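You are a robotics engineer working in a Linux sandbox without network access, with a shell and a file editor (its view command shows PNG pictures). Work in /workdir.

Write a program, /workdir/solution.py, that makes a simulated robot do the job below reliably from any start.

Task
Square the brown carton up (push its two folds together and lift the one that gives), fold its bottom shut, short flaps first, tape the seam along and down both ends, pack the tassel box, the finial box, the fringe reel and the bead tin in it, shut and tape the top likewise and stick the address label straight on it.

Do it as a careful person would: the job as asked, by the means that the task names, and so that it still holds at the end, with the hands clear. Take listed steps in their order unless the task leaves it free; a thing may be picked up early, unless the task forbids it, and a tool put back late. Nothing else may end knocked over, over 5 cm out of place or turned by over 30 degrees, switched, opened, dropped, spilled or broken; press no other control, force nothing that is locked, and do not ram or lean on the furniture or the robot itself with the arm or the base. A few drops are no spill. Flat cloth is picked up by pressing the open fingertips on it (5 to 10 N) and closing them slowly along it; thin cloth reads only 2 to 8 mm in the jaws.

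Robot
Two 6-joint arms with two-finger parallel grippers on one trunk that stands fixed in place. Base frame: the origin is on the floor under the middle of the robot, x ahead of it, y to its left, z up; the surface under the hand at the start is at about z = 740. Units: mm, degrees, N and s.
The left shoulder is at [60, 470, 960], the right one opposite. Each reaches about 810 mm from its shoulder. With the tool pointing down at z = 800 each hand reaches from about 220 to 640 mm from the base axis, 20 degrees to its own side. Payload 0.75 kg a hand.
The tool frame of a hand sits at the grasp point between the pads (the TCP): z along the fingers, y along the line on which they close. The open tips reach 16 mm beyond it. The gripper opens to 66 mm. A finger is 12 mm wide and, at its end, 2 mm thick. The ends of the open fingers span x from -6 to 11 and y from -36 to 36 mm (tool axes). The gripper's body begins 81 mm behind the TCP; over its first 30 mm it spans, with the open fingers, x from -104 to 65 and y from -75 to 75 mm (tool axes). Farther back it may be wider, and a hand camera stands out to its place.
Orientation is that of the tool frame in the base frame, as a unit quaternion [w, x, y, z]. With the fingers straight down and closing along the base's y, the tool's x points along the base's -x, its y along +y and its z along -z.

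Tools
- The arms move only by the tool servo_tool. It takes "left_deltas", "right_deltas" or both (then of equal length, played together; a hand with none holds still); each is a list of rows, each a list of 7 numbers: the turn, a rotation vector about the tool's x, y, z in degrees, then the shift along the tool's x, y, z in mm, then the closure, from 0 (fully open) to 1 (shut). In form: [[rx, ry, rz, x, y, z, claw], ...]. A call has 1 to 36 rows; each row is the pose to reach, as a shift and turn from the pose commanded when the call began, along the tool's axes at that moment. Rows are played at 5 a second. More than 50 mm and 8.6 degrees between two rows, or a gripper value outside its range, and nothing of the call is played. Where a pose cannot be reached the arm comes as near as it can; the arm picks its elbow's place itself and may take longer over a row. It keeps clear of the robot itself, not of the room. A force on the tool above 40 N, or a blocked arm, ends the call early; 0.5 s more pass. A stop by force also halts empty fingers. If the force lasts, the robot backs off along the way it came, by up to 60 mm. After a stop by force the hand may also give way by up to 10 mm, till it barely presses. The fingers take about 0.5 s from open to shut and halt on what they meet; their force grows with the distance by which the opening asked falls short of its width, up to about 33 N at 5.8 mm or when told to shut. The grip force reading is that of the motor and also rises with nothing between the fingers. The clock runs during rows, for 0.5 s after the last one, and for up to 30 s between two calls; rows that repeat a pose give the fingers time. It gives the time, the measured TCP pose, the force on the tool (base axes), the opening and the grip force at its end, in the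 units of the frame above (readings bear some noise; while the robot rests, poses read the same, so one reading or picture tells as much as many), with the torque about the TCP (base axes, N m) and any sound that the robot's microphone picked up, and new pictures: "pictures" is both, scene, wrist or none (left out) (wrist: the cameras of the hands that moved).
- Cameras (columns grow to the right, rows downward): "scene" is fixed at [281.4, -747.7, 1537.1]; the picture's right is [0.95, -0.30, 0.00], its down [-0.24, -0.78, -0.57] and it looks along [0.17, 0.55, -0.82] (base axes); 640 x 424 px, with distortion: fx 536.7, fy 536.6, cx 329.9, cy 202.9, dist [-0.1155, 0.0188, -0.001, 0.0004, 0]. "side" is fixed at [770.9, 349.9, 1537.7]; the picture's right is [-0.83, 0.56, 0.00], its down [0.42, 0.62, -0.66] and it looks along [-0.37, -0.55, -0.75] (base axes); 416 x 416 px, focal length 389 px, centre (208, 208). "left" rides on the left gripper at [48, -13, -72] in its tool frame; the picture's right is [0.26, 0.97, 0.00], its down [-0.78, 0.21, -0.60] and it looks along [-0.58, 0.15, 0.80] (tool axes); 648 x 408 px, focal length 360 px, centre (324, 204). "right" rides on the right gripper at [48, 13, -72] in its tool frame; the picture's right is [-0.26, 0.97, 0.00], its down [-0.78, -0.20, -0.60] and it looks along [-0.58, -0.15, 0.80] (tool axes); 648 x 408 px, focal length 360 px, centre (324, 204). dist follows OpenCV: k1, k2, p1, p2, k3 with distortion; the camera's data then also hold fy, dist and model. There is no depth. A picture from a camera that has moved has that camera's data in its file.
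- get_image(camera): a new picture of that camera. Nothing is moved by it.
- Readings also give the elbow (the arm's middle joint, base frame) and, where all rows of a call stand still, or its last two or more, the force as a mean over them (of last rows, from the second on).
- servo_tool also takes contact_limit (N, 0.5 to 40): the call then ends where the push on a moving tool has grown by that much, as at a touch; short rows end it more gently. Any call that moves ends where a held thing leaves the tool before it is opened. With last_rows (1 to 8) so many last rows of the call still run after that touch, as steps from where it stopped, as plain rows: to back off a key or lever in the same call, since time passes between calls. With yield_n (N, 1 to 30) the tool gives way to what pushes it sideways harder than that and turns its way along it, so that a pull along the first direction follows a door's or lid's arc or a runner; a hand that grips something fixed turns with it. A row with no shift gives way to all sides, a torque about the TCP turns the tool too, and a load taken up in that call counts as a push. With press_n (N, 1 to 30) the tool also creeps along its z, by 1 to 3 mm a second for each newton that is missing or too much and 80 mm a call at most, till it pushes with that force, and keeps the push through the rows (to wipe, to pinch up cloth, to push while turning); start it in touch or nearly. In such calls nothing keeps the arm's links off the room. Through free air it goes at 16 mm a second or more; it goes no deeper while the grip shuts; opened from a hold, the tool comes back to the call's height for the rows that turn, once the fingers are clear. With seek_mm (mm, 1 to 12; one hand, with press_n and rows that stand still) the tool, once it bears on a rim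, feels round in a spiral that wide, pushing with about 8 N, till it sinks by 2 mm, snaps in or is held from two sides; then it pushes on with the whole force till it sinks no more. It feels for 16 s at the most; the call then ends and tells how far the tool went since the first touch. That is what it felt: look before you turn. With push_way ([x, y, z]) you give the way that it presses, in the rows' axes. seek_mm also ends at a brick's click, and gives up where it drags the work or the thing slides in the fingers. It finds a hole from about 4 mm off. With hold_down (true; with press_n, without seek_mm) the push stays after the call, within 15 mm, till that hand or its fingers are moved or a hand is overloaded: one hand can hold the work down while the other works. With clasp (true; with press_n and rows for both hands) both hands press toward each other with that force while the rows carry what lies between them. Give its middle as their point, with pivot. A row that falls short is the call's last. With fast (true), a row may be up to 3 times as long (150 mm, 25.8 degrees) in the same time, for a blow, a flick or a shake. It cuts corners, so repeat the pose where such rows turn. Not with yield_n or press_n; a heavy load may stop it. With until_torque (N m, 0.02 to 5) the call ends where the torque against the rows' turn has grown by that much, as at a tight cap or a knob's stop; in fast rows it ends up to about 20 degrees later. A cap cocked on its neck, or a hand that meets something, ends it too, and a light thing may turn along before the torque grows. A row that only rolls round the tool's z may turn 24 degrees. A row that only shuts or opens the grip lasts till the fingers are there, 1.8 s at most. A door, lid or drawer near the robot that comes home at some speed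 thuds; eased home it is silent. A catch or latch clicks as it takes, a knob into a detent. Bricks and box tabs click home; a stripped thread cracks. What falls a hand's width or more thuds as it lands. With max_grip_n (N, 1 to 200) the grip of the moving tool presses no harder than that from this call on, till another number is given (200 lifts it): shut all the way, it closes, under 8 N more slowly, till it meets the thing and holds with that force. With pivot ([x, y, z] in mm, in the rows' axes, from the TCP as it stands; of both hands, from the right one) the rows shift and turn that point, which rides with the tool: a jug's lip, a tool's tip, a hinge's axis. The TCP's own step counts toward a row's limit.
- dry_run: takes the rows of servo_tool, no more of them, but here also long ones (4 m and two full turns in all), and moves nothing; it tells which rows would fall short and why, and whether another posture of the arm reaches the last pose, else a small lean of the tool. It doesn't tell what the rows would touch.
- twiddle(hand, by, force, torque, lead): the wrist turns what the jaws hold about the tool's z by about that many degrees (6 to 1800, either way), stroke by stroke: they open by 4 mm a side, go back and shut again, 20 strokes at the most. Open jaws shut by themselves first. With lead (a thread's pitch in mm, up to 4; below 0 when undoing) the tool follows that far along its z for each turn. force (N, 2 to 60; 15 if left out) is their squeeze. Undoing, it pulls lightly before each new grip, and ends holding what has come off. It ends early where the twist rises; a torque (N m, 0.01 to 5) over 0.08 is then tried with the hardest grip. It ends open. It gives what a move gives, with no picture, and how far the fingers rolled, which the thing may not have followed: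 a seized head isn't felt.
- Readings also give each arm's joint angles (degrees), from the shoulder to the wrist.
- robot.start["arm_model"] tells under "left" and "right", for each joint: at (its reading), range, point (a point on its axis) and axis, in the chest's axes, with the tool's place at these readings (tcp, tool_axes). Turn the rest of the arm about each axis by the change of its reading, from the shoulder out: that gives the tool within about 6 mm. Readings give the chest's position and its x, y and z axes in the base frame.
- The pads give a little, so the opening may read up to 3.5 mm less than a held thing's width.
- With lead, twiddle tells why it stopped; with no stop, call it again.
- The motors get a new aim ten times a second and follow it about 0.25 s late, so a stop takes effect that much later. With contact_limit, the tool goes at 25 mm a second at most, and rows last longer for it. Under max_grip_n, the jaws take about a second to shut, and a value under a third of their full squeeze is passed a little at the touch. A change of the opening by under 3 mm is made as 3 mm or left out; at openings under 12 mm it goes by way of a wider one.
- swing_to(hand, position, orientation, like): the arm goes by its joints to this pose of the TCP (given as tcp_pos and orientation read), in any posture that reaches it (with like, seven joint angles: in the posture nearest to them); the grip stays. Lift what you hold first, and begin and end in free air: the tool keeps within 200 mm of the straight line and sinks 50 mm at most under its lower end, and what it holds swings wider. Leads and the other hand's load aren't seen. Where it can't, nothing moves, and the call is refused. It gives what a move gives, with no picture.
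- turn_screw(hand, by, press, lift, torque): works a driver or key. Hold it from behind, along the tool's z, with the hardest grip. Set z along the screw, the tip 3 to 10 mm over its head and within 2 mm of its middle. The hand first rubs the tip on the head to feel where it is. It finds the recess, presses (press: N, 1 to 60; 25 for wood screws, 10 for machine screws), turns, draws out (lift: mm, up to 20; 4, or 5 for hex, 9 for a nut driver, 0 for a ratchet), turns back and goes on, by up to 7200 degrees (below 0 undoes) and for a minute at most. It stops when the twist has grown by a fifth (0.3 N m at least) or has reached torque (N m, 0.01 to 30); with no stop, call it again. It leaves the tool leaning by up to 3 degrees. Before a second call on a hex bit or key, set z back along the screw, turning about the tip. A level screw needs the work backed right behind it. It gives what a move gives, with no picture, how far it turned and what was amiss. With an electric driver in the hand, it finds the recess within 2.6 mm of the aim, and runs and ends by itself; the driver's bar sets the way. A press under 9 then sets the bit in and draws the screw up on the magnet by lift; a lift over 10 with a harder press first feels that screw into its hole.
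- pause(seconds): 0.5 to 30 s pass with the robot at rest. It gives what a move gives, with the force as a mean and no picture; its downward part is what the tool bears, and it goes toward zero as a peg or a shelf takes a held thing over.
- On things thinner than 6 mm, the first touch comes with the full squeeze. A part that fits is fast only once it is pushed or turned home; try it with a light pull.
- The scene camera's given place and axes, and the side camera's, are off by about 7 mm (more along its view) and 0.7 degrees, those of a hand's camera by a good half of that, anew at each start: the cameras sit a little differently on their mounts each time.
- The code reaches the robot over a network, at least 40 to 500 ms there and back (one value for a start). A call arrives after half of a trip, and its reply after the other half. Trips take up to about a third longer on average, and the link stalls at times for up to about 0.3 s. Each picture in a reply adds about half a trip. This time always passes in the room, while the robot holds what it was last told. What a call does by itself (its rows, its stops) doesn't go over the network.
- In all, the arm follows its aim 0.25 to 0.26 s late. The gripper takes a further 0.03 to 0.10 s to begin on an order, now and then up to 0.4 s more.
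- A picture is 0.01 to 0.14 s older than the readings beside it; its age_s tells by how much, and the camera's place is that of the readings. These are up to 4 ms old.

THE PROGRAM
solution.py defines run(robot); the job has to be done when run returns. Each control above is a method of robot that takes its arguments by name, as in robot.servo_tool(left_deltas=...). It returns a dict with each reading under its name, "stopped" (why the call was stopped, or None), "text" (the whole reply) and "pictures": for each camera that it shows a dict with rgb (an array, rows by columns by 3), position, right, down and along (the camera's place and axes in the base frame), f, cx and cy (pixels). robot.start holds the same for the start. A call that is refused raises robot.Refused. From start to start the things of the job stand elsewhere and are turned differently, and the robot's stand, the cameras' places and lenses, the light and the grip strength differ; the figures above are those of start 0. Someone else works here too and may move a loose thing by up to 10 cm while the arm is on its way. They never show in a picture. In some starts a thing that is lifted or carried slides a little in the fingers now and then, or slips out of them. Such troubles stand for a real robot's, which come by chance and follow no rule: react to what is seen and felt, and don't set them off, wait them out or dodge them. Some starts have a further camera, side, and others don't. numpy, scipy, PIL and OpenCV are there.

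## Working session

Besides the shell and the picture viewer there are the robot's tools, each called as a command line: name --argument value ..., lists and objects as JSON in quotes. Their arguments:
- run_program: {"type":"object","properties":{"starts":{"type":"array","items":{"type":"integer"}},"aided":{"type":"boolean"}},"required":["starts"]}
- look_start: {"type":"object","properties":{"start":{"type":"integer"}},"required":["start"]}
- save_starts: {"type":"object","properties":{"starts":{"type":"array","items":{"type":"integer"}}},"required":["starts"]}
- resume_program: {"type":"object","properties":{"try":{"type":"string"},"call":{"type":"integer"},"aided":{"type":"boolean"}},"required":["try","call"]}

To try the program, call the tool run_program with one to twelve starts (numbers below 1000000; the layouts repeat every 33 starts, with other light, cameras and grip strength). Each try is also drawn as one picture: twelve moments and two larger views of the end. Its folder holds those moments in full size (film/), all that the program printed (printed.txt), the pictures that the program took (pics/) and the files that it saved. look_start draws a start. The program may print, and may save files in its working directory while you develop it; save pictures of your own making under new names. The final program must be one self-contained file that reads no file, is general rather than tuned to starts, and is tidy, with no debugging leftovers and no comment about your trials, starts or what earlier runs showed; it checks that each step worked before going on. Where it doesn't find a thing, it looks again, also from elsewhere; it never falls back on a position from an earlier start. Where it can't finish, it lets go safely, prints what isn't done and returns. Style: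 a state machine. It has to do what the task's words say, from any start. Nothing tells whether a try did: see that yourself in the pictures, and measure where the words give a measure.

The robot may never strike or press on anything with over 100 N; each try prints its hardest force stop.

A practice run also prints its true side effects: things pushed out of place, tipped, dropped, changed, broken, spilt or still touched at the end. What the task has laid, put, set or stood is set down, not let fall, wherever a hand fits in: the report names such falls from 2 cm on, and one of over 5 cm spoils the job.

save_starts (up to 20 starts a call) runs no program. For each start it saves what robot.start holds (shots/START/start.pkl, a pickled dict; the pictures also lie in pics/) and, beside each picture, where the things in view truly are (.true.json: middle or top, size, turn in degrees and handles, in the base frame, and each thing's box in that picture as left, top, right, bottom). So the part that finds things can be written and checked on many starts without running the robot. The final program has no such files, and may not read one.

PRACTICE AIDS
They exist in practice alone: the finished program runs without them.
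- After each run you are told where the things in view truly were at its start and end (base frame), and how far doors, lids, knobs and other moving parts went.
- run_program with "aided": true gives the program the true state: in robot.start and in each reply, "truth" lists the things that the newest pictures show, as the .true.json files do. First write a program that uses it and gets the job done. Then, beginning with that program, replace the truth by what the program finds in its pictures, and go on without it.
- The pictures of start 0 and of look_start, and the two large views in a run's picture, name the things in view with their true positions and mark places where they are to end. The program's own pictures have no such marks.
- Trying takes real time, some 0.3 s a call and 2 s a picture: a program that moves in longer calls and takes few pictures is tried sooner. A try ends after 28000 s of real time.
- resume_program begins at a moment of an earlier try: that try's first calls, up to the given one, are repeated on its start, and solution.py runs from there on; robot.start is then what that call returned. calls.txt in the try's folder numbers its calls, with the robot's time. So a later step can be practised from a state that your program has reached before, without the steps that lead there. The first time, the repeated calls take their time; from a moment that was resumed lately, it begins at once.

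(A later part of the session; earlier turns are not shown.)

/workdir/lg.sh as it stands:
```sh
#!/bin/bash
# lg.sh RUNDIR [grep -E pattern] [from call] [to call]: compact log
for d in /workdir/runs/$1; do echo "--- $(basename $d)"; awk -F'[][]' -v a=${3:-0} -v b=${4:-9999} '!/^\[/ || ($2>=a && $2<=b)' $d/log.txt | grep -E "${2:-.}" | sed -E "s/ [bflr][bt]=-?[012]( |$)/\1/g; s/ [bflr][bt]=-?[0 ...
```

run_program --starts '[0,2,19,21,18,5,9,11,20,3]' --aided true

```text
start 0: the program ran to its end; ended at 993 s after 440 calls; force stops 0; side effects: none; picture: runs/068_start0/film.png
truly, at the start (base frame, mm): brown carton middle [435.0, -215.0, 742.0], turned -90.0 degrees; tassel box middle [320.0, -10.0, 755.0], turned -2.0 degrees; brown carton inside top [390.0, -215.0, 828.0], turned -90.0 degrees; finial box middle [403.0, 46.0, 757.0], turned 93.0 degrees; fringe reel middle [416.0, -36.0, 759.0], turned -8.0 degrees; bead tin middle [416.0, 168.0, 757.0], turned 120.0 degrees; address label middle [540.0, 30.0, 815.0], turned -90.0 degrees; label feeder middle [566.0, 30.0, 777.0], turned -90.0 degrees; brown carton left bottom flap middle [345.0, -180.0, 749.0], turned to 0.0 degrees (shut 90.0, open 0.0); brown carton front bottom flap middle [341.0, -215.0, 742.0], turned to 0.0 degrees (shut 90.0, open 0.0); brown carton left wall middle [435.0, -180.0, 749.0], turned to 2.0 degrees (shut 90.0, open 0.0); brown carton back bottom flap middle [341.0, -385.0, 752.0], turned to 0.0 degrees (shut 90.0, open 0.0); brown carton back wall middle [435.0, -385.0, 752.0], turned to 178.0 degrees (shut 90.0, open 0.0); brown carton left top flap middle [525.0, -180.0, 749.0], turned to 0.0 degrees (shut 90.0, open 0.0); brown carton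 front top flap middle [529.0, -215.0, 742.0], turned to 0.0 degrees (shut 90.0, open 0.0); brown carton right bottom flap middle [345.0, -420.0, 745.0], turned to -0.0 degrees (shut 90.0, open 0.0)
truly, at the end (base frame, mm): brown carton middle [464.0, -108.0, 792.0], turned -42.0 degrees; address label middle [425.0, -135.0, 845.0], turned -132.0 degrees; brown carton left top flap middle [345.0, -119.0, 838.0], turned to 91.4 degrees (shut 90.0, open 0.0); brown carton right top flap middle [463.0, -223.0, 839.0], turned to 90.0 degrees (shut 90.0, open 0.0); brown carton back top flap middle [373.0, -202.0, 843.0], turned to 90.3 degrees (shut 90.0, open 0.0); brown carton left wall middle [314.0, -89.0, 792.0], turned to 91.4 degrees (shut 90.0, open 0.0); brown carton front top flap middle [435.0, -140.0, 843.0], turned to 90.3 degrees (shut 90.0, open 0.0); brown carton back wall middle [344.0, -234.0, 792.0], turned to 88.6 degrees (shut 90.0, open 0.0); red tape gun middle [467.0, -635.0, 769.0], turned 5.0 degrees; label feeder middle [566.0, 30.0, 777.0], turned -90.0 degrees; brown carton right wall middle [494.0, -253.0, 792.0], turned to 91.4 degrees (shut 90.0, open 0.0)
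truly, parts that move: brown carton left bottom flap turns from 90 (shut) to 0 (open) degrees: 0 at the start, 0 to 167.2 on the way, 89.8 at the end; brown carton front bottom flap turns from 90 (shut) to 0 (open) degrees: 0 at the start, 0 to 90.3 on the way, 90.1 at the end; brown carton left wall turns from 90 (shut) to 0 (open) degrees: 2 at the start, 2 to 135 on the way, 91.4 at the end; brown carton back bottom flap turns from 90 (shut) to 0 (open) degrees: 0 at the start, 0 to 90.3 on the way, 90.2 at the end; brown carton back wall turns from 90 (shut) to 0 (open) degrees: 178 at the start, 45 to 178 on the way, 88.6 at the end; brown carton left top flap turns from 90 (shut) to 0 (open) degrees: 0 at the start, 0 to 166.9 on the way, 91.4 at the end; brown carton front top flap turns from 90 (shut) to 0 (open) degrees: 0 at the start, 0 to 90.3 on the way, 90.3 at the end; brown carton right bottom flap turns from 90 (shut) to 0 (open) degrees: -0 at the start, -0 to 159.1 on the way, 89.7 at the end

start 2: the program ran to its end; ended at 1222 s after 527 calls; force stops 0; side effects: none; picture: runs/068_start2/film.png
truly, at the start (base frame, mm): tassel box middle [284.0, 7.0, 755.0], turned 96.0 degrees; brown carton inside top [460.0, -179.0, 828.0], turned -100.0 degrees; finial box middle [383.0, 15.0, 757.0], turned -130.0 degrees; fringe reel middle [376.0, 284.0, 759.0], turned -137.0 degrees; bead tin middle [343.0, 122.0, 757.0], turned 140.0 degrees; address label middle [510.0, 83.0, 815.0], turned -111.0 degrees; label feeder middle [534.0, 74.0, 777.0], turned -111.0 degrees; brown carton left bottom flap middle [422.0, -137.0, 749.0], turned to 0.0 degrees (shut 90.0, open 0.0); brown carton front bottom flap middle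 [412.0, -171.0, 742.0], turned to 0.0 degrees (shut 90.0, open 0.0); brown carton back bottom flap middle [382.0, -338.0, 752.0], turned to 0.0 degrees (shut 90.0, open 0.0); brown carton left wall middle [510.0, -152.0, 749.0], turned to 2.0 degrees (shut 90.0, open 0.0); brown carton right bottom flap middle [380.0, -373.0, 745.0], turned to -0.0 degrees (shut 90.0, open 0.0); brown carton back wall middle [475.0, -354.0, 752.0], turned to 178.0 degrees (shut 90.0, open 0.0); brown carton right wall middle [468.0, -389.0, 745.0], turned to 2.0 degrees (shut 90.0, open 0.0); brown carton left top flap middle [599.0, -168.0, 749.0], turned to 0.0 degrees (shut 90.0, open 0.0); brown carton front top flap middle [596.0, -203.0, 742.0], turned to 0.0 degrees (shut 90.0, open 0.0)
truly, at the end (base frame, mm): brown carton middle [454.0, -105.0, 792.0], turned -45.0 degrees; address label middle [413.0, -130.0, 845.0], turned -134.0 degrees; brown carton left top flap middle [335.0, -111.0, 838.0], turned to 91.3 degrees (shut 90.0, open 0.0); brown carton right top flap middle [448.0, -220.0, 839.0], turned to 90.0 degrees (shut 90.0, open 0.0); brown carton left wall middle [305.0, -80.0, 792.0], turned to 91.4 degrees (shut 90.0, open 0.0); brown carton back top flap middle [360.0, -195.0, 843.0], turned to 90.2 degrees (shut 90.0, open 0.0); label feeder middle [534.0, 74.0, 777.0], turned -111.0 degrees; brown carton front top flap middle [424.0, -136.0, 843.0], turned to 90.3 degrees (shut 90.0, open 0.0); brown carton back wall middle [329.0, -226.0, 792.0], turned to 88.6 degrees (shut 90.0, open 0.0); brown carton right wall middle [478.0, -251.0, 792.0], turned to 91.4 degrees (shut 90.0, open 0.0); red tape gun middle [511.0, -571.0, 769.0], turned -19.0 degrees
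truly, parts that move: brown carton left bottom flap turns from 90 (shut) to 0 (open) degrees: 0 at the start, 0 to 167.6 on the way, 89.8 at the end; brown carton front bottom flap turns from 90 (shut) to 0 (open) degrees: 0 at the start, 0 to 90.3 on the way, 90.1 at the end; brown carton back bottom flap turns from 90 (shut) to 0 (open) degrees: 0 at the start, 0 to 90.3 on the way, 90.2 at the end; brown carton left wall turns from 90 (shut) to 0 (open) degrees: 2 at the start, 2 to 135 on the way, 91.4 at the end; brown carton right bottom flap turns from 90 (shut) to 0 (open) degrees: -0 at the start, -0 to 159.1 on the way, 89.7 at the end; brown carton back wall turns from 90 (shut) to 0 (open) degrees: 178 at the start, 45 to 178 on the way, 88.6 at the end; brown carton right wall turns from 90 (shut) to 0 (open) degrees: 2 at the start, 2 to 135 on the way, 91.4 at the end; brown carton left top flap turns from 90 (shut) to 0 (open) degrees: 0 at the start, 0 to 167.3 on the way, 91.3 at the end

start 19: the program ran to its end; ended at 1011 s after 474 calls; force stops 1, the hardest at 40 N; side effects: none; picture: runs/068_start19/film.png
truly, at the start (base frame, mm): brown carton middle [414.0, -144.0, 742.0], turned -70.0 degrees; tassel box middle [308.0, 151.0, 755.0], turned 73.0 degrees; brown carton inside top [373.0, -159.0, 828.0], turned -70.0 degrees; finial box middle [297.0, 273.0, 757.0], turned 95.0 degrees; fringe reel middle [405.0, 111.0, 759.0], turned 97.0 degrees; bead tin middle [456.0, 207.0, 757.0], turned -106.0 degrees; address label middle [568.0, 132.0, 815.0], turned -107.0 degrees; brown carton left bottom flap middle [318.0, -141.0, 749.0], turned to 0.0 degrees (shut 90.0, open 0.0); brown carton front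 bottom flap middle [326.0, -176.0, 742.0], turned to 0.0 degrees (shut 90.0, open 0.0); brown carton left wall middle [402.0, -111.0, 749.0], turned to 2.0 degrees (shut 90.0, open 0.0); label feeder middle [593.0, 124.0, 777.0], turned -107.0 degrees; brown carton left top flap middle [487.0, -80.0, 749.0], turned to 0.0 degrees (shut 90.0, open 0.0); brown carton back bottom flap middle [384.0, -335.0, 752.0], turned to 0.0 degrees (shut 90.0, open 0.0); brown carton back wall middle [473.0, -303.0, 752.0], turned to 178.0 degrees (shut 90.0, open 0.0); brown carton front top flap middle [503.0, -111.0, 742.0], turned to 0.0 degrees (shut 90.0, open 0.0); brown carton back top flap middle [561.0, -271.0, 752.0], turned to 0.0 degrees (shut 90.0, open 0.0)
truly, at the end (base frame, mm): brown carton middle [456.0, -106.0, 792.0], turned -45.0 degrees; address label middle [413.0, -131.0, 845.0], turned -135.0 degrees; red tape gun middle [438.0, -528.0, 769.0], turned 4.0 degrees; brown carton left top flap middle [338.0, -112.0, 838.0], turned to 91.2 degrees (shut 90.0, open 0.0); brown carton right top flap middle [450.0, -222.0, 839.0], turned to 90.2 degrees (shut 90.0, open 0.0); brown carton back top flap middle [362.0, -196.0, 843.0], turned to 90.3 degrees (shut 90.0, open 0.0); brown carton left wall middle [308.0, -81.0, 792.0], turned to 91.0 degrees (shut 90.0, open 0.0); brown carton front top flap middle [426.0, -137.0, 843.0], turned to 90.3 degrees (shut 90.0, open 0.0); brown carton back wall middle [331.0, -227.0, 792.0], turned to 89.0 degrees (shut 90.0, open 0.0); brown carton right wall middle [480.0, -253.0, 792.0], turned to 91.0 degrees (shut 90.0, open 0.0); label feeder middle [593.0, 124.0, 777.0], turned -107.0 degrees
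truly, parts that move: brown carton left bottom flap turns from 90 (shut) to 0 (open) degrees: 0 at the start, 0 to 167.7 on the way, 89.9 at the end; brown carton front bottom flap turns from 90 (shut) to 0 (open) degrees: 0 at the start, -1.5 to 90.3 on the way, 90.2 at the end; brown carton left wall turns from 90 (shut) to 0 (open) degrees: 2 at the start, 2 to 135 on the way, 91 at the end; brown carton left top flap turns from 90 (shut) to 0 (open) degrees: 0 at the start, 0 to 167.3 on the way, 91.2 at the end; brown carton back bottom flap turns from 90 (shut) to 0 (open) degrees: 0 at the start, -1.5 to 90.3 on the way, 90.1 at the end; brown carton back wall turns from 90 (shut) to 0 (open) degrees: 178 at the start, 45 to 178 on the way, 89 at the end; brown carton front top flap turns from 90 (shut) to 0 (open) degrees: 0 at the start, -0.1 to 90.3 on the way, 90.3 at the end; brown carton back top flap turns from 90 (shut) to 0 (open) degrees: 0 at the start, -4.6 to 90.3 on the way, 90.3 at the end

start 21: the program ran to its end; ended at 1051 s after 450 calls; force stops 0; side effects: none; picture: runs/068_start21/film.png
truly, at the start (base frame, mm): brown carton middle [438.0, -93.0, 742.0], turned -85.0 degrees; tassel box middle [400.0, 104.0, 755.0], turned -61.0 degrees; brown carton inside top [394.0, -97.0, 828.0], turned -85.0 degrees; finial box middle [382.0, 303.0, 757.0], turned -83.0 degrees; fringe reel middle [528.0, 102.0, 759.0], turned -174.0 degrees; bead tin middle [487.0, 220.0, 757.0], turned 124.0 degrees; address label middle [598.0, 219.0, 815.0], turned -76.0 degrees; brown carton left bottom flap middle [345.0, -66.0, 749.0], turned to 0.0 degrees (shut 90.0, open 0.0); brown carton front bottom flap middle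 [345.0, -102.0, 742.0], turned to 0.0 degrees (shut 90.0, open 0.0); brown carton left wall middle [435.0, -58.0, 749.0], turned to 2.0 degrees (shut 90.0, open 0.0); brown carton back bottom flap middle [361.0, -271.0, 752.0], turned to 0.0 degrees (shut 90.0, open 0.0); brown carton back wall middle [454.0, -262.0, 752.0], turned to 178.0 degrees (shut 90.0, open 0.0); brown carton left top flap middle [524.0, -50.0, 749.0], turned to 0.0 degrees (shut 90.0, open 0.0); brown carton front top flap middle [532.0, -84.0, 742.0], turned to 0.0 degrees (shut 90.0, open 0.0); brown carton back top flap middle [548.0, -253.0, 752.0], turned to 0.0 degrees (shut 90.0, open 0.0); label feeder middle [624.0, 225.0, 777.0], turned -76.0 degrees
truly, at the end (base frame, mm): brown carton middle [437.0, -21.0, 792.0], turned -57.0 degrees; tassel box middle [393.0, -48.0, 762.0], turned -58.0 degrees; brown carton inside top [364.0, -68.0, 748.0], turned -57.0 degrees; finial box middle [330.0, -87.0, 763.0], turned -57.0 degrees; fringe reel middle [387.0, -50.0, 796.0], turned 160.0 degrees; bead tin middle [487.0, 220.0, 757.0], turned 124.0 degrees; address label middle [598.0, 219.0, 815.0], turned -76.0 degrees; brown carton left top flap middle [295.0, 36.0, 882.0], turned to -0.0 degrees (shut 90.0, open 0.0); brown carton right top flap middle [430.0, -167.0, 882.0], turned to -0.0 degrees (shut 90.0, open 0.0); label feeder middle [624.0, 225.0, 777.0], turned -76.0 degrees; brown carton left wall middle [295.0, 36.0, 792.0], turned to 92.1 degrees (shut 90.0, open 0.0); brown carton back top flap middle [288.0, -111.0, 886.0], turned to 0.2 degrees (shut 90.0, open 0.0); brown carton front top flap middle [436.0, -21.0, 886.0], turned to 0.4 degrees (shut 90.0, open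 0.0)
truly, parts that move: brown carton left bottom flap turns from 90 (shut) to 0 (open) degrees: 0 at the start, 0 to 167.7 on the way, 89.9 at the end; brown carton front bottom flap turns from 90 (shut) to 0 (open) degrees: 0 at the start, 0 to 90.3 on the way, 90.2 at the end; brown carton left wall turns from 90 (shut) to 0 (open) degrees: 2 at the start, 2 to 135 on the way, 92.1 at the end; brown carton back bottom flap turns from 90 (shut) to 0 (open) degrees: 0 at the start, 0 to 90.3 on the way, 90.2 at the end; brown carton back wall turns from 90 (shut) to 0 (open) degrees: 178 at the start, 45 to 178 on the way, 87.9 at the end; brown carton left top flap turns from 90 (shut) to 0 (open) degrees: 0 at the start, 0 to 0 on the way, -0 at the end; brown carton front top flap turns from 90 (shut) to 0 (open) degrees: 0 at the start, 0 to 5.2 on the way, 0.4 at the end; brown carton back top flap turns from 90 (shut) to 0 (open) degrees: 0 at the start, -3.9 to 1.7 on the way, 0.2 at the end

start 18: the program ran to its end; ended at 758 s after 338 calls; force stops 0; side effects: none; picture: runs/068_start18/film.png
truly, at the start (base frame, mm): brown carton middle [435.0, -115.0, 742.0], turned -90.0 degrees; tassel box middle [305.0, 103.0, 755.0], turned 164.0 degrees; brown carton inside top [390.0, -115.0, 828.0], turned -90.0 degrees; finial box middle [437.0, 223.0, 757.0], turned -154.0 degrees; fringe reel middle [431.0, 52.0, 759.0], turned 13.0 degrees; bead tin middle [343.0, 252.0, 757.0], turned -142.0 degrees; address label middle [540.0, 130.0, 815.0], turned -90.0 degrees; brown carton front bottom flap middle [341.0, -115.0, 742.0], turned to 0.0 degrees (shut 90.0, open 0.0); brown carton left wall middle [435.0, -80.0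, 749.0], turned to 2.0 degrees (shut 90.0, open 0.0); brown carton left bottom flap middle [345.0, -80.0, 749.0], turned to 0.0 degrees (shut 90.0, open 0.0); brown carton back wall middle [435.0, -285.0, 752.0], turned to 178.0 degrees (shut 90.0, open 0.0); brown carton back bottom flap middle [341.0, -285.0, 752.0], turned to 0.0 degrees (shut 90.0, open 0.0); brown carton left top flap middle [525.0, -80.0, 749.0], turned to 0.0 degrees (shut 90.0, open 0.0); brown carton front top flap middle [529.0, -115.0, 742.0], turned to 0.0 degrees (shut 90.0, open 0.0); brown carton back top flap middle [529.0, -285.0, 752.0], turned to 0.0 degrees (shut 90.0, open 0.0); label feeder middle [566.0, 130.0, 777.0], turned -90.0 degrees
truly, at the end (base frame, mm): brown carton middle [466.0, -99.0, 792.0], turned -41.0 degrees; address label middle [424.0, -129.0, 845.0], turned -131.0 degrees; brown carton left top flap middle [347.0, -113.0, 838.0], turned to 91.3 degrees (shut 90.0, open 0.0); red tape gun middle [463.0, -537.0, 769.0], turned 4.0 degrees; brown carton back top flap middle [378.0, -195.0, 843.0], turned to 90.3 degrees (shut 90.0, open 0.0); brown carton right top flap middle [468.0, -214.0, 839.0], turned to 90.1 degrees (shut 90.0, open 0.0); brown carton front top flap middle [438.0, -132.0, 843.0], turned to 90.3 degrees (shut 90.0, open 0.0); brown carton left wall middle [315.0, -84.0, 792.0], turned to 91.3 degrees (shut 90.0, open 0.0); label feeder middle [566.0, 130.0, 777.0], turned -90.0 degrees; brown carton back wall middle [350.0, -228.0, 792.0], turned to 88.7 degrees (shut 90.0, open 0.0); brown carton right wall middle [500.0, -243.0, 792.0], turned to 91.3 degrees (shut 90.0, open 0.0)
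truly, parts that move: brown carton front bottom flap turns from 90 (shut) to 0 (open) degrees: 0 at the start, 0 to 90.3 on the way, 90.1 at the end; brown carton left wall turns from 90 (shut) to 0 (open) degrees: 2 at the start, 2 to 135 on the way, 91.3 at the end; brown carton left bottom flap turns from 90 (shut) to 0 (open) degrees: 0 at the start, 0 to 167.3 on the way, 89.8 at the end; brown carton back wall turns from 90 (shut) to 0 (open) degrees: 178 at the start, 45 to 178 on the way, 88.7 at the end; brown carton back bottom flap turns from 90 (shut) to 0 (open) degrees: 0 at the start, 0 to 90.3 on the way, 90.1 at the end; brown carton left top flap turns from 90 (shut) to 0 (open) degrees: 0 at the start, 0 to 167.4 on the way, 91.3 at the end; brown carton front top flap turns from 90 (shut) to 0 (open) degrees: 0 at the start, 0 to 90.3 on the way, 90.3 at the end; brown carton back top flap turns from 90 (shut) to 0 (open) degrees: 0 at the start, -3.3 to 90.3 on the way, 90.3 at the end

start 5: the program ran to its end; ended at 893 s after 367 calls; force stops 0; side effects: none; picture: runs/068_start5/film.png
truly, at the start (base frame, mm): brown carton middle [485.0, -165.0, 742.0], turned -90.0 degrees; tassel box middle [337.0, 8.0, 755.0], turned 41.0 degrees; brown carton inside top [440.0, -165.0, 828.0], turned -90.0 degrees; finial box middle [376.0, 153.0, 757.0], turned -154.0 degrees; fringe reel middle [458.0, 59.0, 759.0], turned 89.0 degrees; bead tin middle [528.0, 212.0, 757.0], turned 35.0 degrees; address label middle [590.0, 80.0, 815.0], turned -90.0 degrees; brown carton front bottom flap middle [391.0, -165.0, 742.0], turned to 0.0 degrees (shut 90.0, open 0.0); brown carton left bottom flap middle [395.0, -130.0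, 749.0], turned to 0.0 degrees (shut 90.0, open 0.0); brown carton back bottom flap middle [391.0, -335.0, 752.0], turned to 0.0 degrees (shut 90.0, open 0.0); brown carton left wall middle [485.0, -130.0, 749.0], turned to 2.0 degrees (shut 90.0, open 0.0); brown carton back wall middle [485.0, -335.0, 752.0], turned to 178.0 degrees (shut 90.0, open 0.0); brown carton right bottom flap middle [395.0, -370.0, 745.0], turned to -0.0 degrees (shut 90.0, open 0.0); brown carton right wall middle [485.0, -370.0, 745.0], turned to 2.0 degrees (shut 90.0, open 0.0); brown carton left top flap middle [575.0, -130.0, 749.0], turned to 0.0 degrees (shut 90.0, open 0.0); brown carton front top flap middle [579.0, -165.0, 742.0], turned to 0.0 degrees (shut 90.0, open 0.0)
truly, at the end (base frame, mm): brown carton middle [462.0, -103.0, 792.0], turned -42.0 degrees; address label middle [420.0, -128.0, 845.0], turned -132.0 degrees; brown carton left top flap middle [342.0, -113.0, 837.0], turned to 92.3 degrees (shut 90.0, open 0.0); brown carton right top flap middle [461.0, -217.0, 839.0], turned to 90.1 degrees (shut 90.0, open 0.0); brown carton back top flap middle [370.0, -196.0, 843.0], turned to 90.3 degrees (shut 90.0, open 0.0); brown carton front top flap middle [433.0, -135.0, 843.0], turned to 90.3 degrees (shut 90.0, open 0.0); brown carton left wall middle [311.0, -83.0, 792.0], turned to 91.7 degrees (shut 90.0, open 0.0); brown carton back wall middle [341.0, -228.0, 792.0], turned to 88.3 degrees (shut 90.0, open 0.0); brown carton right wall middle [492.0, -247.0, 792.0], turned to 91.7 degrees (shut 90.0, open 0.0); red tape gun middle [511.0, -586.0, 769.0], turned 4.0 degrees; label feeder middle [616.0, 80.0, 777.0], turned -90.0 degrees
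truly, parts that move: brown carton front bottom flap turns from 90 (shut) to 0 (open) degrees: 0 at the start, 0 to 90.3 on the way, 90.2 at the end; brown carton left bottom flap turns from 90 (shut) to 0 (open) degrees: 0 at the start, 0 to 167.3 on the way, 89.8 at the end; brown carton back bottom flap turns from 90 (shut) to 0 (open) degrees: 0 at the start, 0 to 90.3 on the way, 90.2 at the end; brown carton left wall turns from 90 (shut) to 0 (open) degrees: 2 at the start, 2 to 135 on the way, 91.7 at the end; brown carton back wall turns from 90 (shut) to 0 (open) degrees: 178 at the start, 45 to 178 on the way, 88.3 at the end; brown carton right bottom flap turns from 90 (shut) to 0 (open) degrees: -0 at the start, -0 to 159.1 on the way, 89.7 at the end; brown carton right wall turns from 90 (shut) to 0 (open) degrees: 2 at the start, 2 to 135 on the way, 91.7 at the end; brown carton left top flap turns from 90 (shut) to 0 (open) degrees: 0 at the start, 0 to 168.1 on the way, 92.3 at the end

start 9: the program ran to its end; ended at 963 s after 438 calls; force stops 0; side effects: none; picture: runs/068_start9/film.png
truly, at the start (base frame, mm): brown carton middle [554.0, -282.0, 742.0], turned -81.0 degrees; tassel box middle [414.0, -39.0, 755.0], turned 142.0 degrees; brown carton inside top [510.0, -288.0, 828.0], turned -81.0 degrees; finial box middle [413.0, 156.0, 757.0], turned -126.0 degrees; fringe reel middle [323.0, 133.0, 759.0], turned -106.0 degrees; bead tin middle [548.0, 14.0, 757.0], turned 92.0 degrees; address label middle [629.0, -56.0, 815.0], turned -92.0 degrees; brown carton left bottom flap middle [460.0, -260.0, 749.0], turned to 0.0 degrees (shut 90.0, open 0.0); brown carton front bottom flap middle [462.0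, -296.0, 742.0], turned to 0.0 degrees (shut 90.0, open 0.0); brown carton back bottom flap middle [487.0, -464.0, 752.0], turned to 0.0 degrees (shut 90.0, open 0.0); brown carton left wall middle [549.0, -247.0, 749.0], turned to 2.0 degrees (shut 90.0, open 0.0); brown carton right bottom flap middle [497.0, -498.0, 745.0], turned to -0.0 degrees (shut 90.0, open 0.0); brown carton back wall middle [580.0, -449.0, 752.0], turned to 178.0 degrees (shut 90.0, open 0.0); brown carton right wall middle [585.0, -484.0, 745.0], turned to 2.0 degrees (shut 90.0, open 0.0); brown carton left top flap middle [638.0, -233.0, 749.0], turned to 0.0 degrees (shut 90.0, open 0.0); brown carton front top flap middle [647.0, -267.0, 742.0], turned to 0.0 degrees (shut 90.0, open 0.0)
truly, at the end (base frame, mm): brown carton middle [461.0, -145.0, 792.0], turned -47.0 degrees; address label middle [419.0, -166.0, 845.0], turned -137.0 degrees; brown carton left top flap middle [341.0, -147.0, 838.0], turned to 91.8 degrees (shut 90.0, open 0.0); brown carton right top flap middle [451.0, -260.0, 839.0], turned to 90.0 degrees (shut 90.0, open 0.0); brown carton back top flap middle [363.0, -231.0, 843.0], turned to 90.3 degrees (shut 90.0, open 0.0); brown carton left wall middle [313.0, -114.0, 792.0], turned to 91.5 degrees (shut 90.0, open 0.0); brown carton front top flap middle [429.0, -175.0, 843.0], turned to 90.3 degrees (shut 90.0, open 0.0); brown carton right wall middle [479.0, -292.0, 792.0], turned to 91.5 degrees (shut 90.0, open 0.0); brown carton back wall middle [331.0, -261.0, 792.0], turned to 88.5 degrees (shut 90.0, open 0.0); red tape gun middle [551.0, -688.0, 769.0], turned 21.0 degrees; label feeder middle [655.0, -57.0, 777.0], turned -93.0 degrees
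truly, parts that move: brown carton left bottom flap turns from 90 (shut) to 0 (open) degrees: 0 at the start, 0 to 167.3 on the way, 89.8 at the end; brown carton front bottom flap turns from 90 (shut) to 0 (open) degrees: 0 at the start, 0 to 90.3 on the way, 90.2 at the end; brown carton back bottom flap turns from 90 (shut) to 0 (open) degrees: 0 at the start, 0 to 90.3 on the way, 90.2 at the end; brown carton left wall turns from 90 (shut) to 0 (open) degrees: 2 at the start, 2 to 135 on the way, 91.5 at the end; brown carton right bottom flap turns from 90 (shut) to 0 (open) degrees: -0 at the start, -0 to 159.2 on the way, 89.7 at the end; brown carton back wall turns from 90 (shut) to 0 (open) degrees: 178 at the start, 45 to 178 on the way, 88.5 at the end; brown carton right wall turns from 90 (shut) to 0 (open) degrees: 2 at the start, 2 to 135 on the way, 91.5 at the end; brown carton left top flap turns from 90 (shut) to 0 (open) degrees: 0 at the start, -0.6 to 167.9 on the way, 91.8 at the end

start 11: the program ran to its end; ended at 1009 s after 462 calls; force stops 0; side effects: none; picture: runs/068_start11/film.png
truly, at the start (base frame, mm): brown carton middle [362.0, -247.0, 742.0], turned -94.0 degrees; tassel box middle [318.0, 35.0, 755.0], turned -85.0 degrees; brown carton inside top [318.0, -245.0, 828.0], turned -94.0 degrees; finial box middle [367.0, 208.0, 757.0], turned 102.0 degrees; fringe reel middle [466.0, -31.0, 759.0], turned -88.0 degrees; bead tin middle [419.0, 108.0, 757.0], turned 124.0 degrees; address label middle [574.0, 25.0, 815.0], turned -71.0 degrees; brown carton back top flap middle [445.0, -423.0, 752.0], turned to 0.0 degrees (shut 90.0, open 0.0); brown carton back wall middle [352.0, -417.0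, 752.0], turned to 178.0 degrees (shut 90.0, open 0.0); brown carton front top flap middle [456.0, -253.0, 742.0], turned to 0.0 degrees (shut 90.0, open 0.0); brown carton left top flap middle [454.0, -218.0, 749.0], turned to 0.0 degrees (shut 90.0, open 0.0); brown carton right top flap middle [439.0, -458.0, 745.0], turned to -0.0 degrees (shut 90.0, open 0.0); brown carton left wall middle [365.0, -212.0, 749.0], turned to 2.0 degrees (shut 90.0, open 0.0); brown carton right wall middle [349.0, -452.0, 745.0], turned to 2.0 degrees (shut 90.0, open 0.0); brown carton back bottom flap middle [258.0, -411.0, 752.0], turned to 0.0 degrees (shut 90.0, open 0.0); brown carton front bottom flap middle [269.0, -241.0, 742.0], turned to 0.0 degrees (shut 90.0, open 0.0)
truly, at the end (base frame, mm): brown carton middle [457.0, -153.0, 792.0], turned -48.0 degrees; address label middle [415.0, -177.0, 845.0], turned -138.0 degrees; brown carton left top flap middle [341.0, -153.0, 838.0], turned to 91.6 degrees (shut 90.0, open 0.0); brown carton right top flap middle [446.0, -270.0, 839.0], turned to 90.6 degrees (shut 90.0, open 0.0); brown carton left wall middle [312.0, -121.0, 792.0], turned to 89.6 degrees (shut 90.0, open 0.0); brown carton back top flap middle [361.0, -241.0, 843.0], turned to 90.3 degrees (shut 90.0, open 0.0); brown carton front top flap middle [425.0, -182.0, 843.0], turned to 90.3 degrees (shut 90.0, open 0.0); brown carton right wall middle [475.0, -302.0, 792.0], turned to 89.6 degrees (shut 90.0, open 0.0); brown carton back wall middle [329.0, -270.0, 792.0], turned to 90.4 degrees (shut 90.0, open 0.0); label feeder middle [598.0, 33.0, 777.0], turned -71.0 degrees; red tape gun middle [548.0, -632.0, 769.0], turned -11.0 degrees
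truly, parts that move: brown carton back top flap turns from 90 (shut) to 0 (open) degrees: 0 at the start, -4.7 to 90.4 on the way, 90.3 at the end; brown carton back wall turns from 90 (shut) to 0 (open) degrees: 178 at the start, 45 to 178 on the way, 90.4 at the end; brown carton front top flap turns from 90 (shut) to 0 (open) degrees: 0 at the start, 0 to 90.4 on the way, 90.3 at the end; brown carton left top flap turns from 90 (shut) to 0 (open) degrees: 0 at the start, 0 to 168 on the way, 91.6 at the end; brown carton right top flap turns from 90 (shut) to 0 (open) degrees: -0 at the start, -0 to 159.1 on the way, 90.6 at the end; brown carton left wall turns from 90 (shut) to 0 (open) degrees: 2 at the start, 2 to 135 on the way, 89.6 at the end; brown carton right wall turns from 90 (shut) to 0 (open) degrees: 2 at the start, 2 to 135 on the way, 89.6 at the end; brown carton back bottom flap turns from 90 (shut) to 0 (open) degrees: 0 at the start, 0 to 90.3 on the way, 90.2 at the end

start 20: the program ran to its end; ended at 1154 s after 447 calls; force stops 0; side effects: none; picture: runs/068_start20/film.png
truly, at the start (base frame, mm): brown carton middle [394.0, -109.0, 742.0], turned -94.0 degrees; tassel box middle [310.0, 131.0, 755.0], turned 99.0 degrees; brown carton inside top [349.0, -106.0, 828.0], turned -94.0 degrees; finial box middle [355.0, 305.0, 757.0], turned 37.0 degrees; fringe reel middle [401.0, 105.0, 759.0], turned -123.0 degrees; bead tin middle [222.0, 140.0, 757.0], turned 107.0 degrees; address label middle [522.0, 163.0, 815.0], turned -76.0 degrees; brown carton left bottom flap middle [306.0, -68.0, 749.0], turned to 0.0 degrees (shut 90.0, open 0.0); brown carton front bottom flap middle [300.0, -103.0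, 742.0], turned to 0.0 degrees (shut 90.0, open 0.0); brown carton left wall middle [396.0, -74.0, 749.0], turned to 2.0 degrees (shut 90.0, open 0.0); brown carton left top flap middle [485.0, -79.0, 749.0], turned to 0.0 degrees (shut 90.0, open 0.0); brown carton front top flap middle [487.0, -114.0, 742.0], turned to 0.0 degrees (shut 90.0, open 0.0); brown carton back bottom flap middle [289.0, -272.0, 752.0], turned to 0.0 degrees (shut 90.0, open 0.0); brown carton back wall middle [383.0, -278.0, 752.0], turned to 178.0 degrees (shut 90.0, open 0.0); brown carton right bottom flap middle [291.0, -308.0, 745.0], turned to -0.0 degrees (shut 90.0, open 0.0); brown carton right wall middle [381.0, -313.0, 745.0], turned to 2.0 degrees (shut 90.0, open 0.0)
truly, at the end (base frame, mm): brown carton middle [446.0, -80.0, 792.0], turned -44.0 degrees; address label middle [408.0, -109.0, 845.0], turned -134.0 degrees; red tape gun middle [410.0, -496.0, 769.0], turned 25.0 degrees; brown carton left top flap middle [332.0, -89.0, 837.0], turned to 92.5 degrees (shut 90.0, open 0.0); brown carton right top flap middle [444.0, -199.0, 839.0], turned to 90.6 degrees (shut 90.0, open 0.0); brown carton back top flap middle [360.0, -177.0, 843.0], turned to 90.3 degrees (shut 90.0, open 0.0); brown carton left wall middle [300.0, -60.0, 792.0], turned to 88.3 degrees (shut 90.0, open 0.0); brown carton front top flap middle [416.0, -111.0, 843.0], turned to 90.3 degrees (shut 90.0, open 0.0); label feeder middle [548.0, 169.0, 777.0], turned -76.0 degrees; brown carton back wall middle [330.0, -209.0, 792.0], turned to 91.7 degrees (shut 90.0, open 0.0); brown carton right wall middle [476.0, -228.0, 792.0], turned to 88.3 degrees (shut 90.0, open 0.0)
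truly, parts that move: brown carton left bottom flap turns from 90 (shut) to 0 (open) degrees: 0 at the start, 0 to 167.3 on the way, 89.7 at the end; brown carton front bottom flap turns from 90 (shut) to 0 (open) degrees: 0 at the start, 0 to 90.3 on the way, 90 at the end; brown carton left wall turns from 90 (shut) to 0 (open) degrees: 2 at the start, 2 to 135 on the way, 88.3 at the end; brown carton left top flap turns from 90 (shut) to 0 (open) degrees: 0 at the start, 0 to 167.8 on the way, 92.5 at the end; brown carton front top flap turns from 90 (shut) to 0 (open) degrees: 0 at the start, 0 to 90.4 on the way, 90.3 at the end; brown carton back bottom flap turns from 90 (shut) to 0 (open) degrees: 0 at the start, 0 to 90.4 on the way, 89.8 at the end; brown carton back wall turns from 90 (shut) to 0 (open) degrees: 178 at the start, 45 to 178 on the way, 91.7 at the end; brown carton right bottom flap turns from 90 (shut) to 0 (open) degrees: -0 at the start, -0 to 159.2 on the way, 89.7 at the end

start 3: the program ran to its end; ended at 1168 s after 469 calls; force stops 0; side effects: none; picture: runs/068_start3/film.png
truly, at the start (base frame, mm): brown carton middle [386.0, -198.0, 742.0], turned -74.0 degrees; tassel box middle [387.0, 140.0, 755.0], turned 95.0 degrees; brown carton inside top [343.0, -211.0, 828.0], turned -74.0 degrees; finial box middle [305.0, 8.0, 757.0], turned -101.0 degrees; fringe reel middle [281.0, 139.0, 759.0], turned 21.0 degrees; bead tin middle [426.0, 30.0, 757.0], turned 106.0 degrees; address label middle [524.0, 100.0, 815.0], turned -82.0 degrees; brown carton left bottom flap middle [290.0, -190.0, 749.0], turned to 0.0 degrees (shut 90.0, open 0.0); brown carton front bottom flap middle [296.0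, -225.0, 742.0], turned to 0.0 degrees (shut 90.0, open 0.0); brown carton left wall middle [376.0, -164.0, 749.0], turned to 2.0 degrees (shut 90.0, open 0.0); brown carton back bottom flap middle [344.0, -388.0, 752.0], turned to 0.0 degrees (shut 90.0, open 0.0); brown carton back wall middle [434.0, -361.0, 752.0], turned to 178.0 degrees (shut 90.0, open 0.0); brown carton left top flap middle [462.0, -139.0, 749.0], turned to 0.0 degrees (shut 90.0, open 0.0); brown carton front top flap middle [476.0, -172.0, 742.0], turned to 0.0 degrees (shut 90.0, open 0.0); brown carton back top flap middle [524.0, -335.0, 752.0], turned to 0.0 degrees (shut 90.0, open 0.0); label feeder middle [550.0, 103.0, 777.0], turned -82.0 degrees
truly, at the end (base frame, mm): brown carton middle [459.0, -109.0, 792.0], turned -48.0 degrees; address label middle [418.0, -128.0, 845.0], turned -138.0 degrees; brown carton left top flap middle [339.0, -108.0, 838.0], turned to 91.8 degrees (shut 90.0, open 0.0); brown carton right top flap middle [446.0, -223.0, 839.0], turned to 90.2 degrees (shut 90.0, open 0.0); brown carton left wall middle [311.0, -75.0, 792.0], turned to 91.6 degrees (shut 90.0, open 0.0); brown carton back top flap middle [359.0, -193.0, 843.0], turned to 90.3 degrees (shut 90.0, open 0.0); label feeder middle [550.0, 103.0, 777.0], turned -82.0 degrees; brown carton front top flap middle [427.0, -138.0, 843.0], turned to 90.3 degrees (shut 90.0, open 0.0); brown carton right wall middle [474.0, -256.0, 792.0], turned to 91.6 degrees (shut 90.0, open 0.0); brown carton back wall middle [327.0, -222.0, 792.0], turned to 88.4 degrees (shut 90.0, open 0.0); red tape gun middle [494.0, -642.0, 769.0], turned -3.0 degrees
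truly, parts that move: brown carton left bottom flap turns from 90 (shut) to 0 (open) degrees: 0 at the start, 0 to 167.7 on the way, 89.8 at the end; brown carton front bottom flap turns from 90 (shut) to 0 (open) degrees: 0 at the start, 0 to 90.3 on the way, 90.2 at the end; brown carton left wall turns from 90 (shut) to 0 (open) degrees: 2 at the start, 2 to 135 on the way, 91.6 at the end; brown carton back bottom flap turns from 90 (shut) to 0 (open) degrees: 0 at the start, 0 to 90.3 on the way, 90.2 at the end; brown carton back wall turns from 90 (shut) to 0 (open) degrees: 178 at the start, 45 to 178 on the way, 88.4 at the end; brown carton left top flap turns from 90 (shut) to 0 (open) degrees: 0 at the start, 0 to 167.5 on the way, 91.8 at the end; brown carton front top flap turns from 90 (shut) to 0 (open) degrees: 0 at the start, -0.3 to 90.3 on the way, 90.3 at the end; brown carton back top flap turns from 90 (shut) to 0 (open) degrees: 0 at the start, -3.3 to 90.3 on the way, 90.3 at the end
```

```bash
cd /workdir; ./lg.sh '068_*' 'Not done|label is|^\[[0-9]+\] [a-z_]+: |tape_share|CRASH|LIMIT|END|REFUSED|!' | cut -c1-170
```

```text
--- 068_start0
231 ! tape_seam heard: rip
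232 ! tape_seam heard: rip
233 ! tape_seam heard: rip
235 ! tape_seam heard: rip rip rip
237 ! tape_seam heard: rip rip rip
239 ! tape_seam heard: rip
240 ! tape_seam heard: rip
241 ! tape_seam heard: rip
242 ! tape_seam heard: snap
254 tape_share 1.0
274 tape_share 1.0
274 tape_share 0.034482758620689655
390 ! tape_seam heard: rip snap rip
391 ! tape_seam heard: rip
394 ! tape_seam heard: rip rip rip
396 ! tape_seam heard: rip rip rip
398 ! tape_seam heard: rip
399 ! tape_seam heard: rip
400 ! tape_seam heard: snap rip
401 ! tape_seam heard: snap
412 tape_share 1.0
440 The label is on 0 degrees askew.
440 END t=992 top 404 -171 138 bb=90 bt=90 fb=90 ft=90 lb=90 lt=91 lw=91 rb=90 rt=90
--- 068_start11
145 tape: the long flaps are not shut
175 ! tape_seam heard: rip
176 ! tape_seam heard: rip
177 ! tape_seam heard: rip rip
179 ! tape_seam stopped in row 22 right hand: the arm was blocked; 
181 tape: stopped in row 22 right hand: the arm was blocked; 
188 ! return_gun heard: snap
197 tape_share 0.06896551724137931
222 ! tape_seam heard: rip
223 ! tape_seam heard: rip
224 ! tape_seam heard: rip
226 ! tape_seam heard: rip rip rip
228 ! tape_seam heard: rip rip rip
230 ! tape_seam heard: rip
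231 ! tape_seam heard: rip
233 ! tape_seam heard: snap
245 tape_share 1.0
265 tape_share 1.0
265 tape_share 0.1724137931034483
335 pack: the bead tin does not keep still
401 ! tape_seam heard: rip snap rip
402 ! tape_seam heard: rip
403 ! tape_seam heard: rip
405 ! tape_seam heard: rip rip
406 ! tape_seam heard: rip
407 ! tape_seam heard: rip rip rip
409 ! tape_seam heard: rip
410 ! tape_seam heard: rip
411 ! tape_seam heard: rip
412 ! tape_seam heard: snap
424 tape_share 1.0
462 The label is on 0 degrees askew.
462 END t=1009 top 393 -212 132 bb=90 bt=90 fb=90 ft=90 lb=90 lt=92 lw=90 rb=90 rt=91
--- 068_start18
133 ! tape_seam heard: rip
134 ! tape_seam heard: rip
135 ! tape_seam heard: rip
137 ! tape_seam heard: rip rip rip
139 ! tape_seam heard: rip rip rip
141 ! tape_seam heard: rip
142 ! tape_seam heard: rip
143 ! tape_seam heard: rip
144 ! tape_seam heard: snap
156 tape_share 1.0
176 tape_share 1.0
176 tape_share 0.2413793103448276
292 ! tape_seam heard: rip snap rip
293 ! tape_seam heard: rip
294 ! tape_seam heard: rip
296 ! tape_seam heard: rip rip rip
298 ! tape_seam heard: rip rip rip
300 ! tape_seam heard: rip
301 ! tape_seam heard: rip
303 ! tape_seam heard: snap
314 tape_share 1.0
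338 The label is on 0 degrees askew.
338 END t=758 top 408 -163 139 bb=90 bt=90 fb=90 ft=90 lb=90 lt=91 lw=91 rb=90 rt=90
--- 068_start19
129 ! take_gun stopped in row 1 right hand: the force on the tool passed its limit at 40 N the readings are from after the stop; 
129 tape: stopped in row 1 right hand: the force on the tool passed its limit at 40 N the readings are from after the stop; 
136 ! hover_over_gun heard: thud
188 ! tape_seam heard: rip
189 ! tape_seam heard: rip
192 ! tape_seam heard: rip rip rip
194 ! tape_seam heard: rip rip rip
196 ! tape_seam heard: rip
198 ! tape_seam heard: rip
199 ! tape_seam heard: snap
211 tape_share 0.9655172413793104
236 ! tape_seam heard: rip
237 ! tape_seam heard: rip
238 ! tape_seam heard: rip
240 ! tape_seam heard: rip snap rip
242 ! tape_seam heard: rip rip rip
244 ! tape_seam heard: rip
245 ! tape_seam heard: rip
246 ! tape_seam heard: rip
247 ! tape_seam heard: snap
259 tape_share 1.0
279 tape_share 1.0
279 tape_share 0.2413793103448276
351 pack: the bead tin does not keep still
424 ! tape_seam heard: rip snap rip
425 ! tape_seam heard: rip
428 ! tape_seam heard: rip rip rip
430 ! tape_seam heard: rip rip rip
432 ! tape_seam heard: rip
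433 ! tape_seam heard: rip
434 ! tape_seam heard: rip
435 ! tape_seam heard: snap
446 tape_share 1.0
474 The label is on 1 degrees askew.
474 END t=1011 top 394 -166 135 bb=90 bt=90 fb=90 ft=90 lb=90 lt=91 lw=91 rb=90 rt=90
--- 068_start2
178 ! tape_seam heard: rip
180 ! tape_seam heard: snap rip
182 ! tape_seam heard: rip rip rip rip
184 ! tape_seam heard: rip
185 ! tape_seam heard: rip
186 ! tape_seam heard: rip
187 ! tape_seam heard: snap
198 tape_share 0.7931034482758621
244 tape_share 0.7931034482758621
279 tape_share 0.8275862068965517
299 tape_share 0.6666666666666666
299 tape_share 0.13793103448275862
411 ! tape_seam heard: rip rip rip
413 ! tape_seam heard: rip
417 ! tape_seam heard: snap
429 tape_share 0.6206896551724138
464 tape_share 0.6206896551724138
499 tape_share 0.6206896551724138
527 The label is on 0 degrees askew.
527 END t=1222 top 391 -165 135 bb=90 bt=90 fb=90 ft=90 lb=90 lt=91 lw=91 rb=90 rt=90
--- 068_start20
146 ! tape_seam heard: rip
148 ! tape_seam heard: snap
194 ! tape_seam heard: rip
195 ! tape_seam heard: rip
197 ! tape_seam heard: snap
215 tape_share 0.1724137931034483
261 tape_share 0.27586206896551724
281 tape_share 0.8333333333333334
281 tape_share 0.13793103448275862
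397 ! tape_seam heard: rip snap rip
398 ! tape_seam heard: rip
399 ! tape_seam heard: rip
401 ! tape_seam heard: rip rip rip
403 ! tape_seam heard: rip rip rip
405 ! tape_seam heard: rip
406 ! tape_seam heard: rip
407 ! tape_seam heard: rip snap rip
408 ! tape_seam heard: snap
419 tape_share 1.0
447 The label is on 1 degrees askew.
447 END t=1152 top 388 -144 136 bb=90 bt=90 fb=90 ft=90 lb=90 lt=92 lw=88 rb=90 rt=91
--- 068_start21
156 ! tape_seam heard: rip rip rip
158 ! tape_seam heard: rip
159 ! tape_seam heard: rip
160 ! tape_seam heard: rip
161 ! tape_seam heard: snap
173 tape_share 0.5172413793103449
196 ! tape_seam heard: rip
197 ! tape_seam heard: rip
198 ! tape_seam heard: snap
210 tape_share 0.5172413793103449
228 ! tape_seam heard: rip
230 ! tape_seam heard: snap rip rip snap
234 ! tape_seam heard: rip
235 ! tape_seam heard: snap
247 tape_share 0.7241379310344828
267 tape_share 0.5
267 tape_share 0.06896551724137931
339 pack: the bead tin does not keep still
364 pack: the bead tin does not keep still
389 pack: the bead tin does not keep still
414 pack: the bead tin does not keep still
439 pack: the bead tin does not keep still
444 Not done: the job from the step pack at the cartons top on cannot pack the bead tin.
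445 ! right hand out of reach approached as far as the arm can: row 2 row 2: joint 5 at its end 1 is at the shoulder; short by 9.0 mm and 0.0 degrees
450 END t=1051 top 363 -66 123 bb=90 fb=90 lb=90 lw=92 rb=90
--- 068_start3
141 ! tape_seam heard: rip
142 ! tape_seam heard: rip
145 ! tape_seam heard: rip rip rip rip
147 ! tape_seam heard: rip rip rip
152 ! tape_seam heard: snap
164 tape_share 0.8620689655172413
178 ! tape_seam heard: rip
180 ! tape_seam heard: rip
182 ! tape_seam heard: rip rip rip rip
184 ! tape_seam heard: rip rip rip
189 ! tape_seam heard: snap
201 tape_share 0.896551724137931
215 ! tape_seam heard: rip
216 ! tape_seam heard: rip
217 ! tape_seam heard: rip
219 ! tape_seam heard: rip rip rip
221 ! tape_seam heard: rip rip rip
224 ! tape_seam heard: rip
226 ! tape_seam heard: snap
238 tape_share 1.0
258 tape_share 1.0
258 tape_share 0.06896551724137931
370 ! tape_seam heard: rip snap rip
371 ! tape_seam heard: rip
374 ! tape_seam heard: rip rip rip rip
376 ! tape_seam heard: rip rip rip
378 ! tape_seam heard: rip
379 ! tape_seam heard: rip
380 ! tape_seam heard: snap rip
381 ! tape_seam heard: snap
393 tape_share 0.9310344827586207
418 ! tape_seam heard: rip snap rip
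419 ! tape_seam heard: rip
422 ! tape_seam heard: rip rip rip rip
424 ! tape_seam heard: rip rip rip
426 ! tape_seam heard: rip
427 ! tape_seam heard: rip
428 ! tape_seam heard: snap rip
429 ! tape_seam heard: snap
441 tape_share 1.0
469 The label is on 1 degrees askew.
469 END t=1167 top 393 -165 132 bb=90 bt=90 fb=90 ft=90 lb=90 lt=92 lw=92 rb=90 rt=90
--- 068_start5
165 ! tape_seam heard: rip
166 ! tape_seam heard: rip
167 ! tape_seam heard: rip
169 ! tape_seam heard: rip rip rip
171 ! tape_seam heard: rip rip rip
173 ! tape_seam heard: rip
174 ! tape_seam heard: rip
175 ! tape_seam heard: rip
176 ! tape_seam heard: snap
188 tape_share 1.0
208 tape_share 1.0
208 tape_share 0.1724137931034483
317 ! tape_seam heard: rip snap rip
318 ! tape_seam heard: rip
321 ! tape_seam heard: rip rip rip
323 ! tape_seam heard: rip rip rip
325 ! tape_seam heard: rip
326 ! tape_seam heard: rip
327 ! tape_seam heard: rip
328 ! tape_seam heard: snap rip snap
339 tape_share 1.0
367 The label is on 0 degrees askew.
367 END t=891 top 402 -166 138 bb=90 bt=90 fb=90 ft=90 lb=90 lt=92 lw=92 rb=90 rt=90
--- 068_start9
223 ! tape_seam heard: rip
224 ! tape_seam heard: rip
225 ! tape_seam heard: rip
227 ! tape_seam heard: rip rip rip
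229 ! tape_seam heard: rip rip rip
231 ! tape_seam heard: rip
232 ! tape_seam heard: rip
233 ! tape_seam heard: rip
234 ! tape_seam heard: snap
246 tape_share 1.0
266 tape_share 1.0
266 tape_share 0.1724137931034483
375 ! tape_seam heard: rip snap rip
376 ! tape_seam heard: rip
377 ! tape_seam heard: rip
379 ! tape_seam heard: rip rip
381 ! tape_seam heard: rip rip rip
383 ! tape_seam heard: rip
384 ! tape_seam heard: rip
385 ! tape_seam heard: rip
386 ! tape_seam heard: snap
397 tape_share 1.0
438 The label is on 0 degrees askew.
438 END t=962 top 396 -202 133 bb=90 bt=90 fb=90 ft=90 lb=90 lt=92 lw=92 rb=90 rt=90
```

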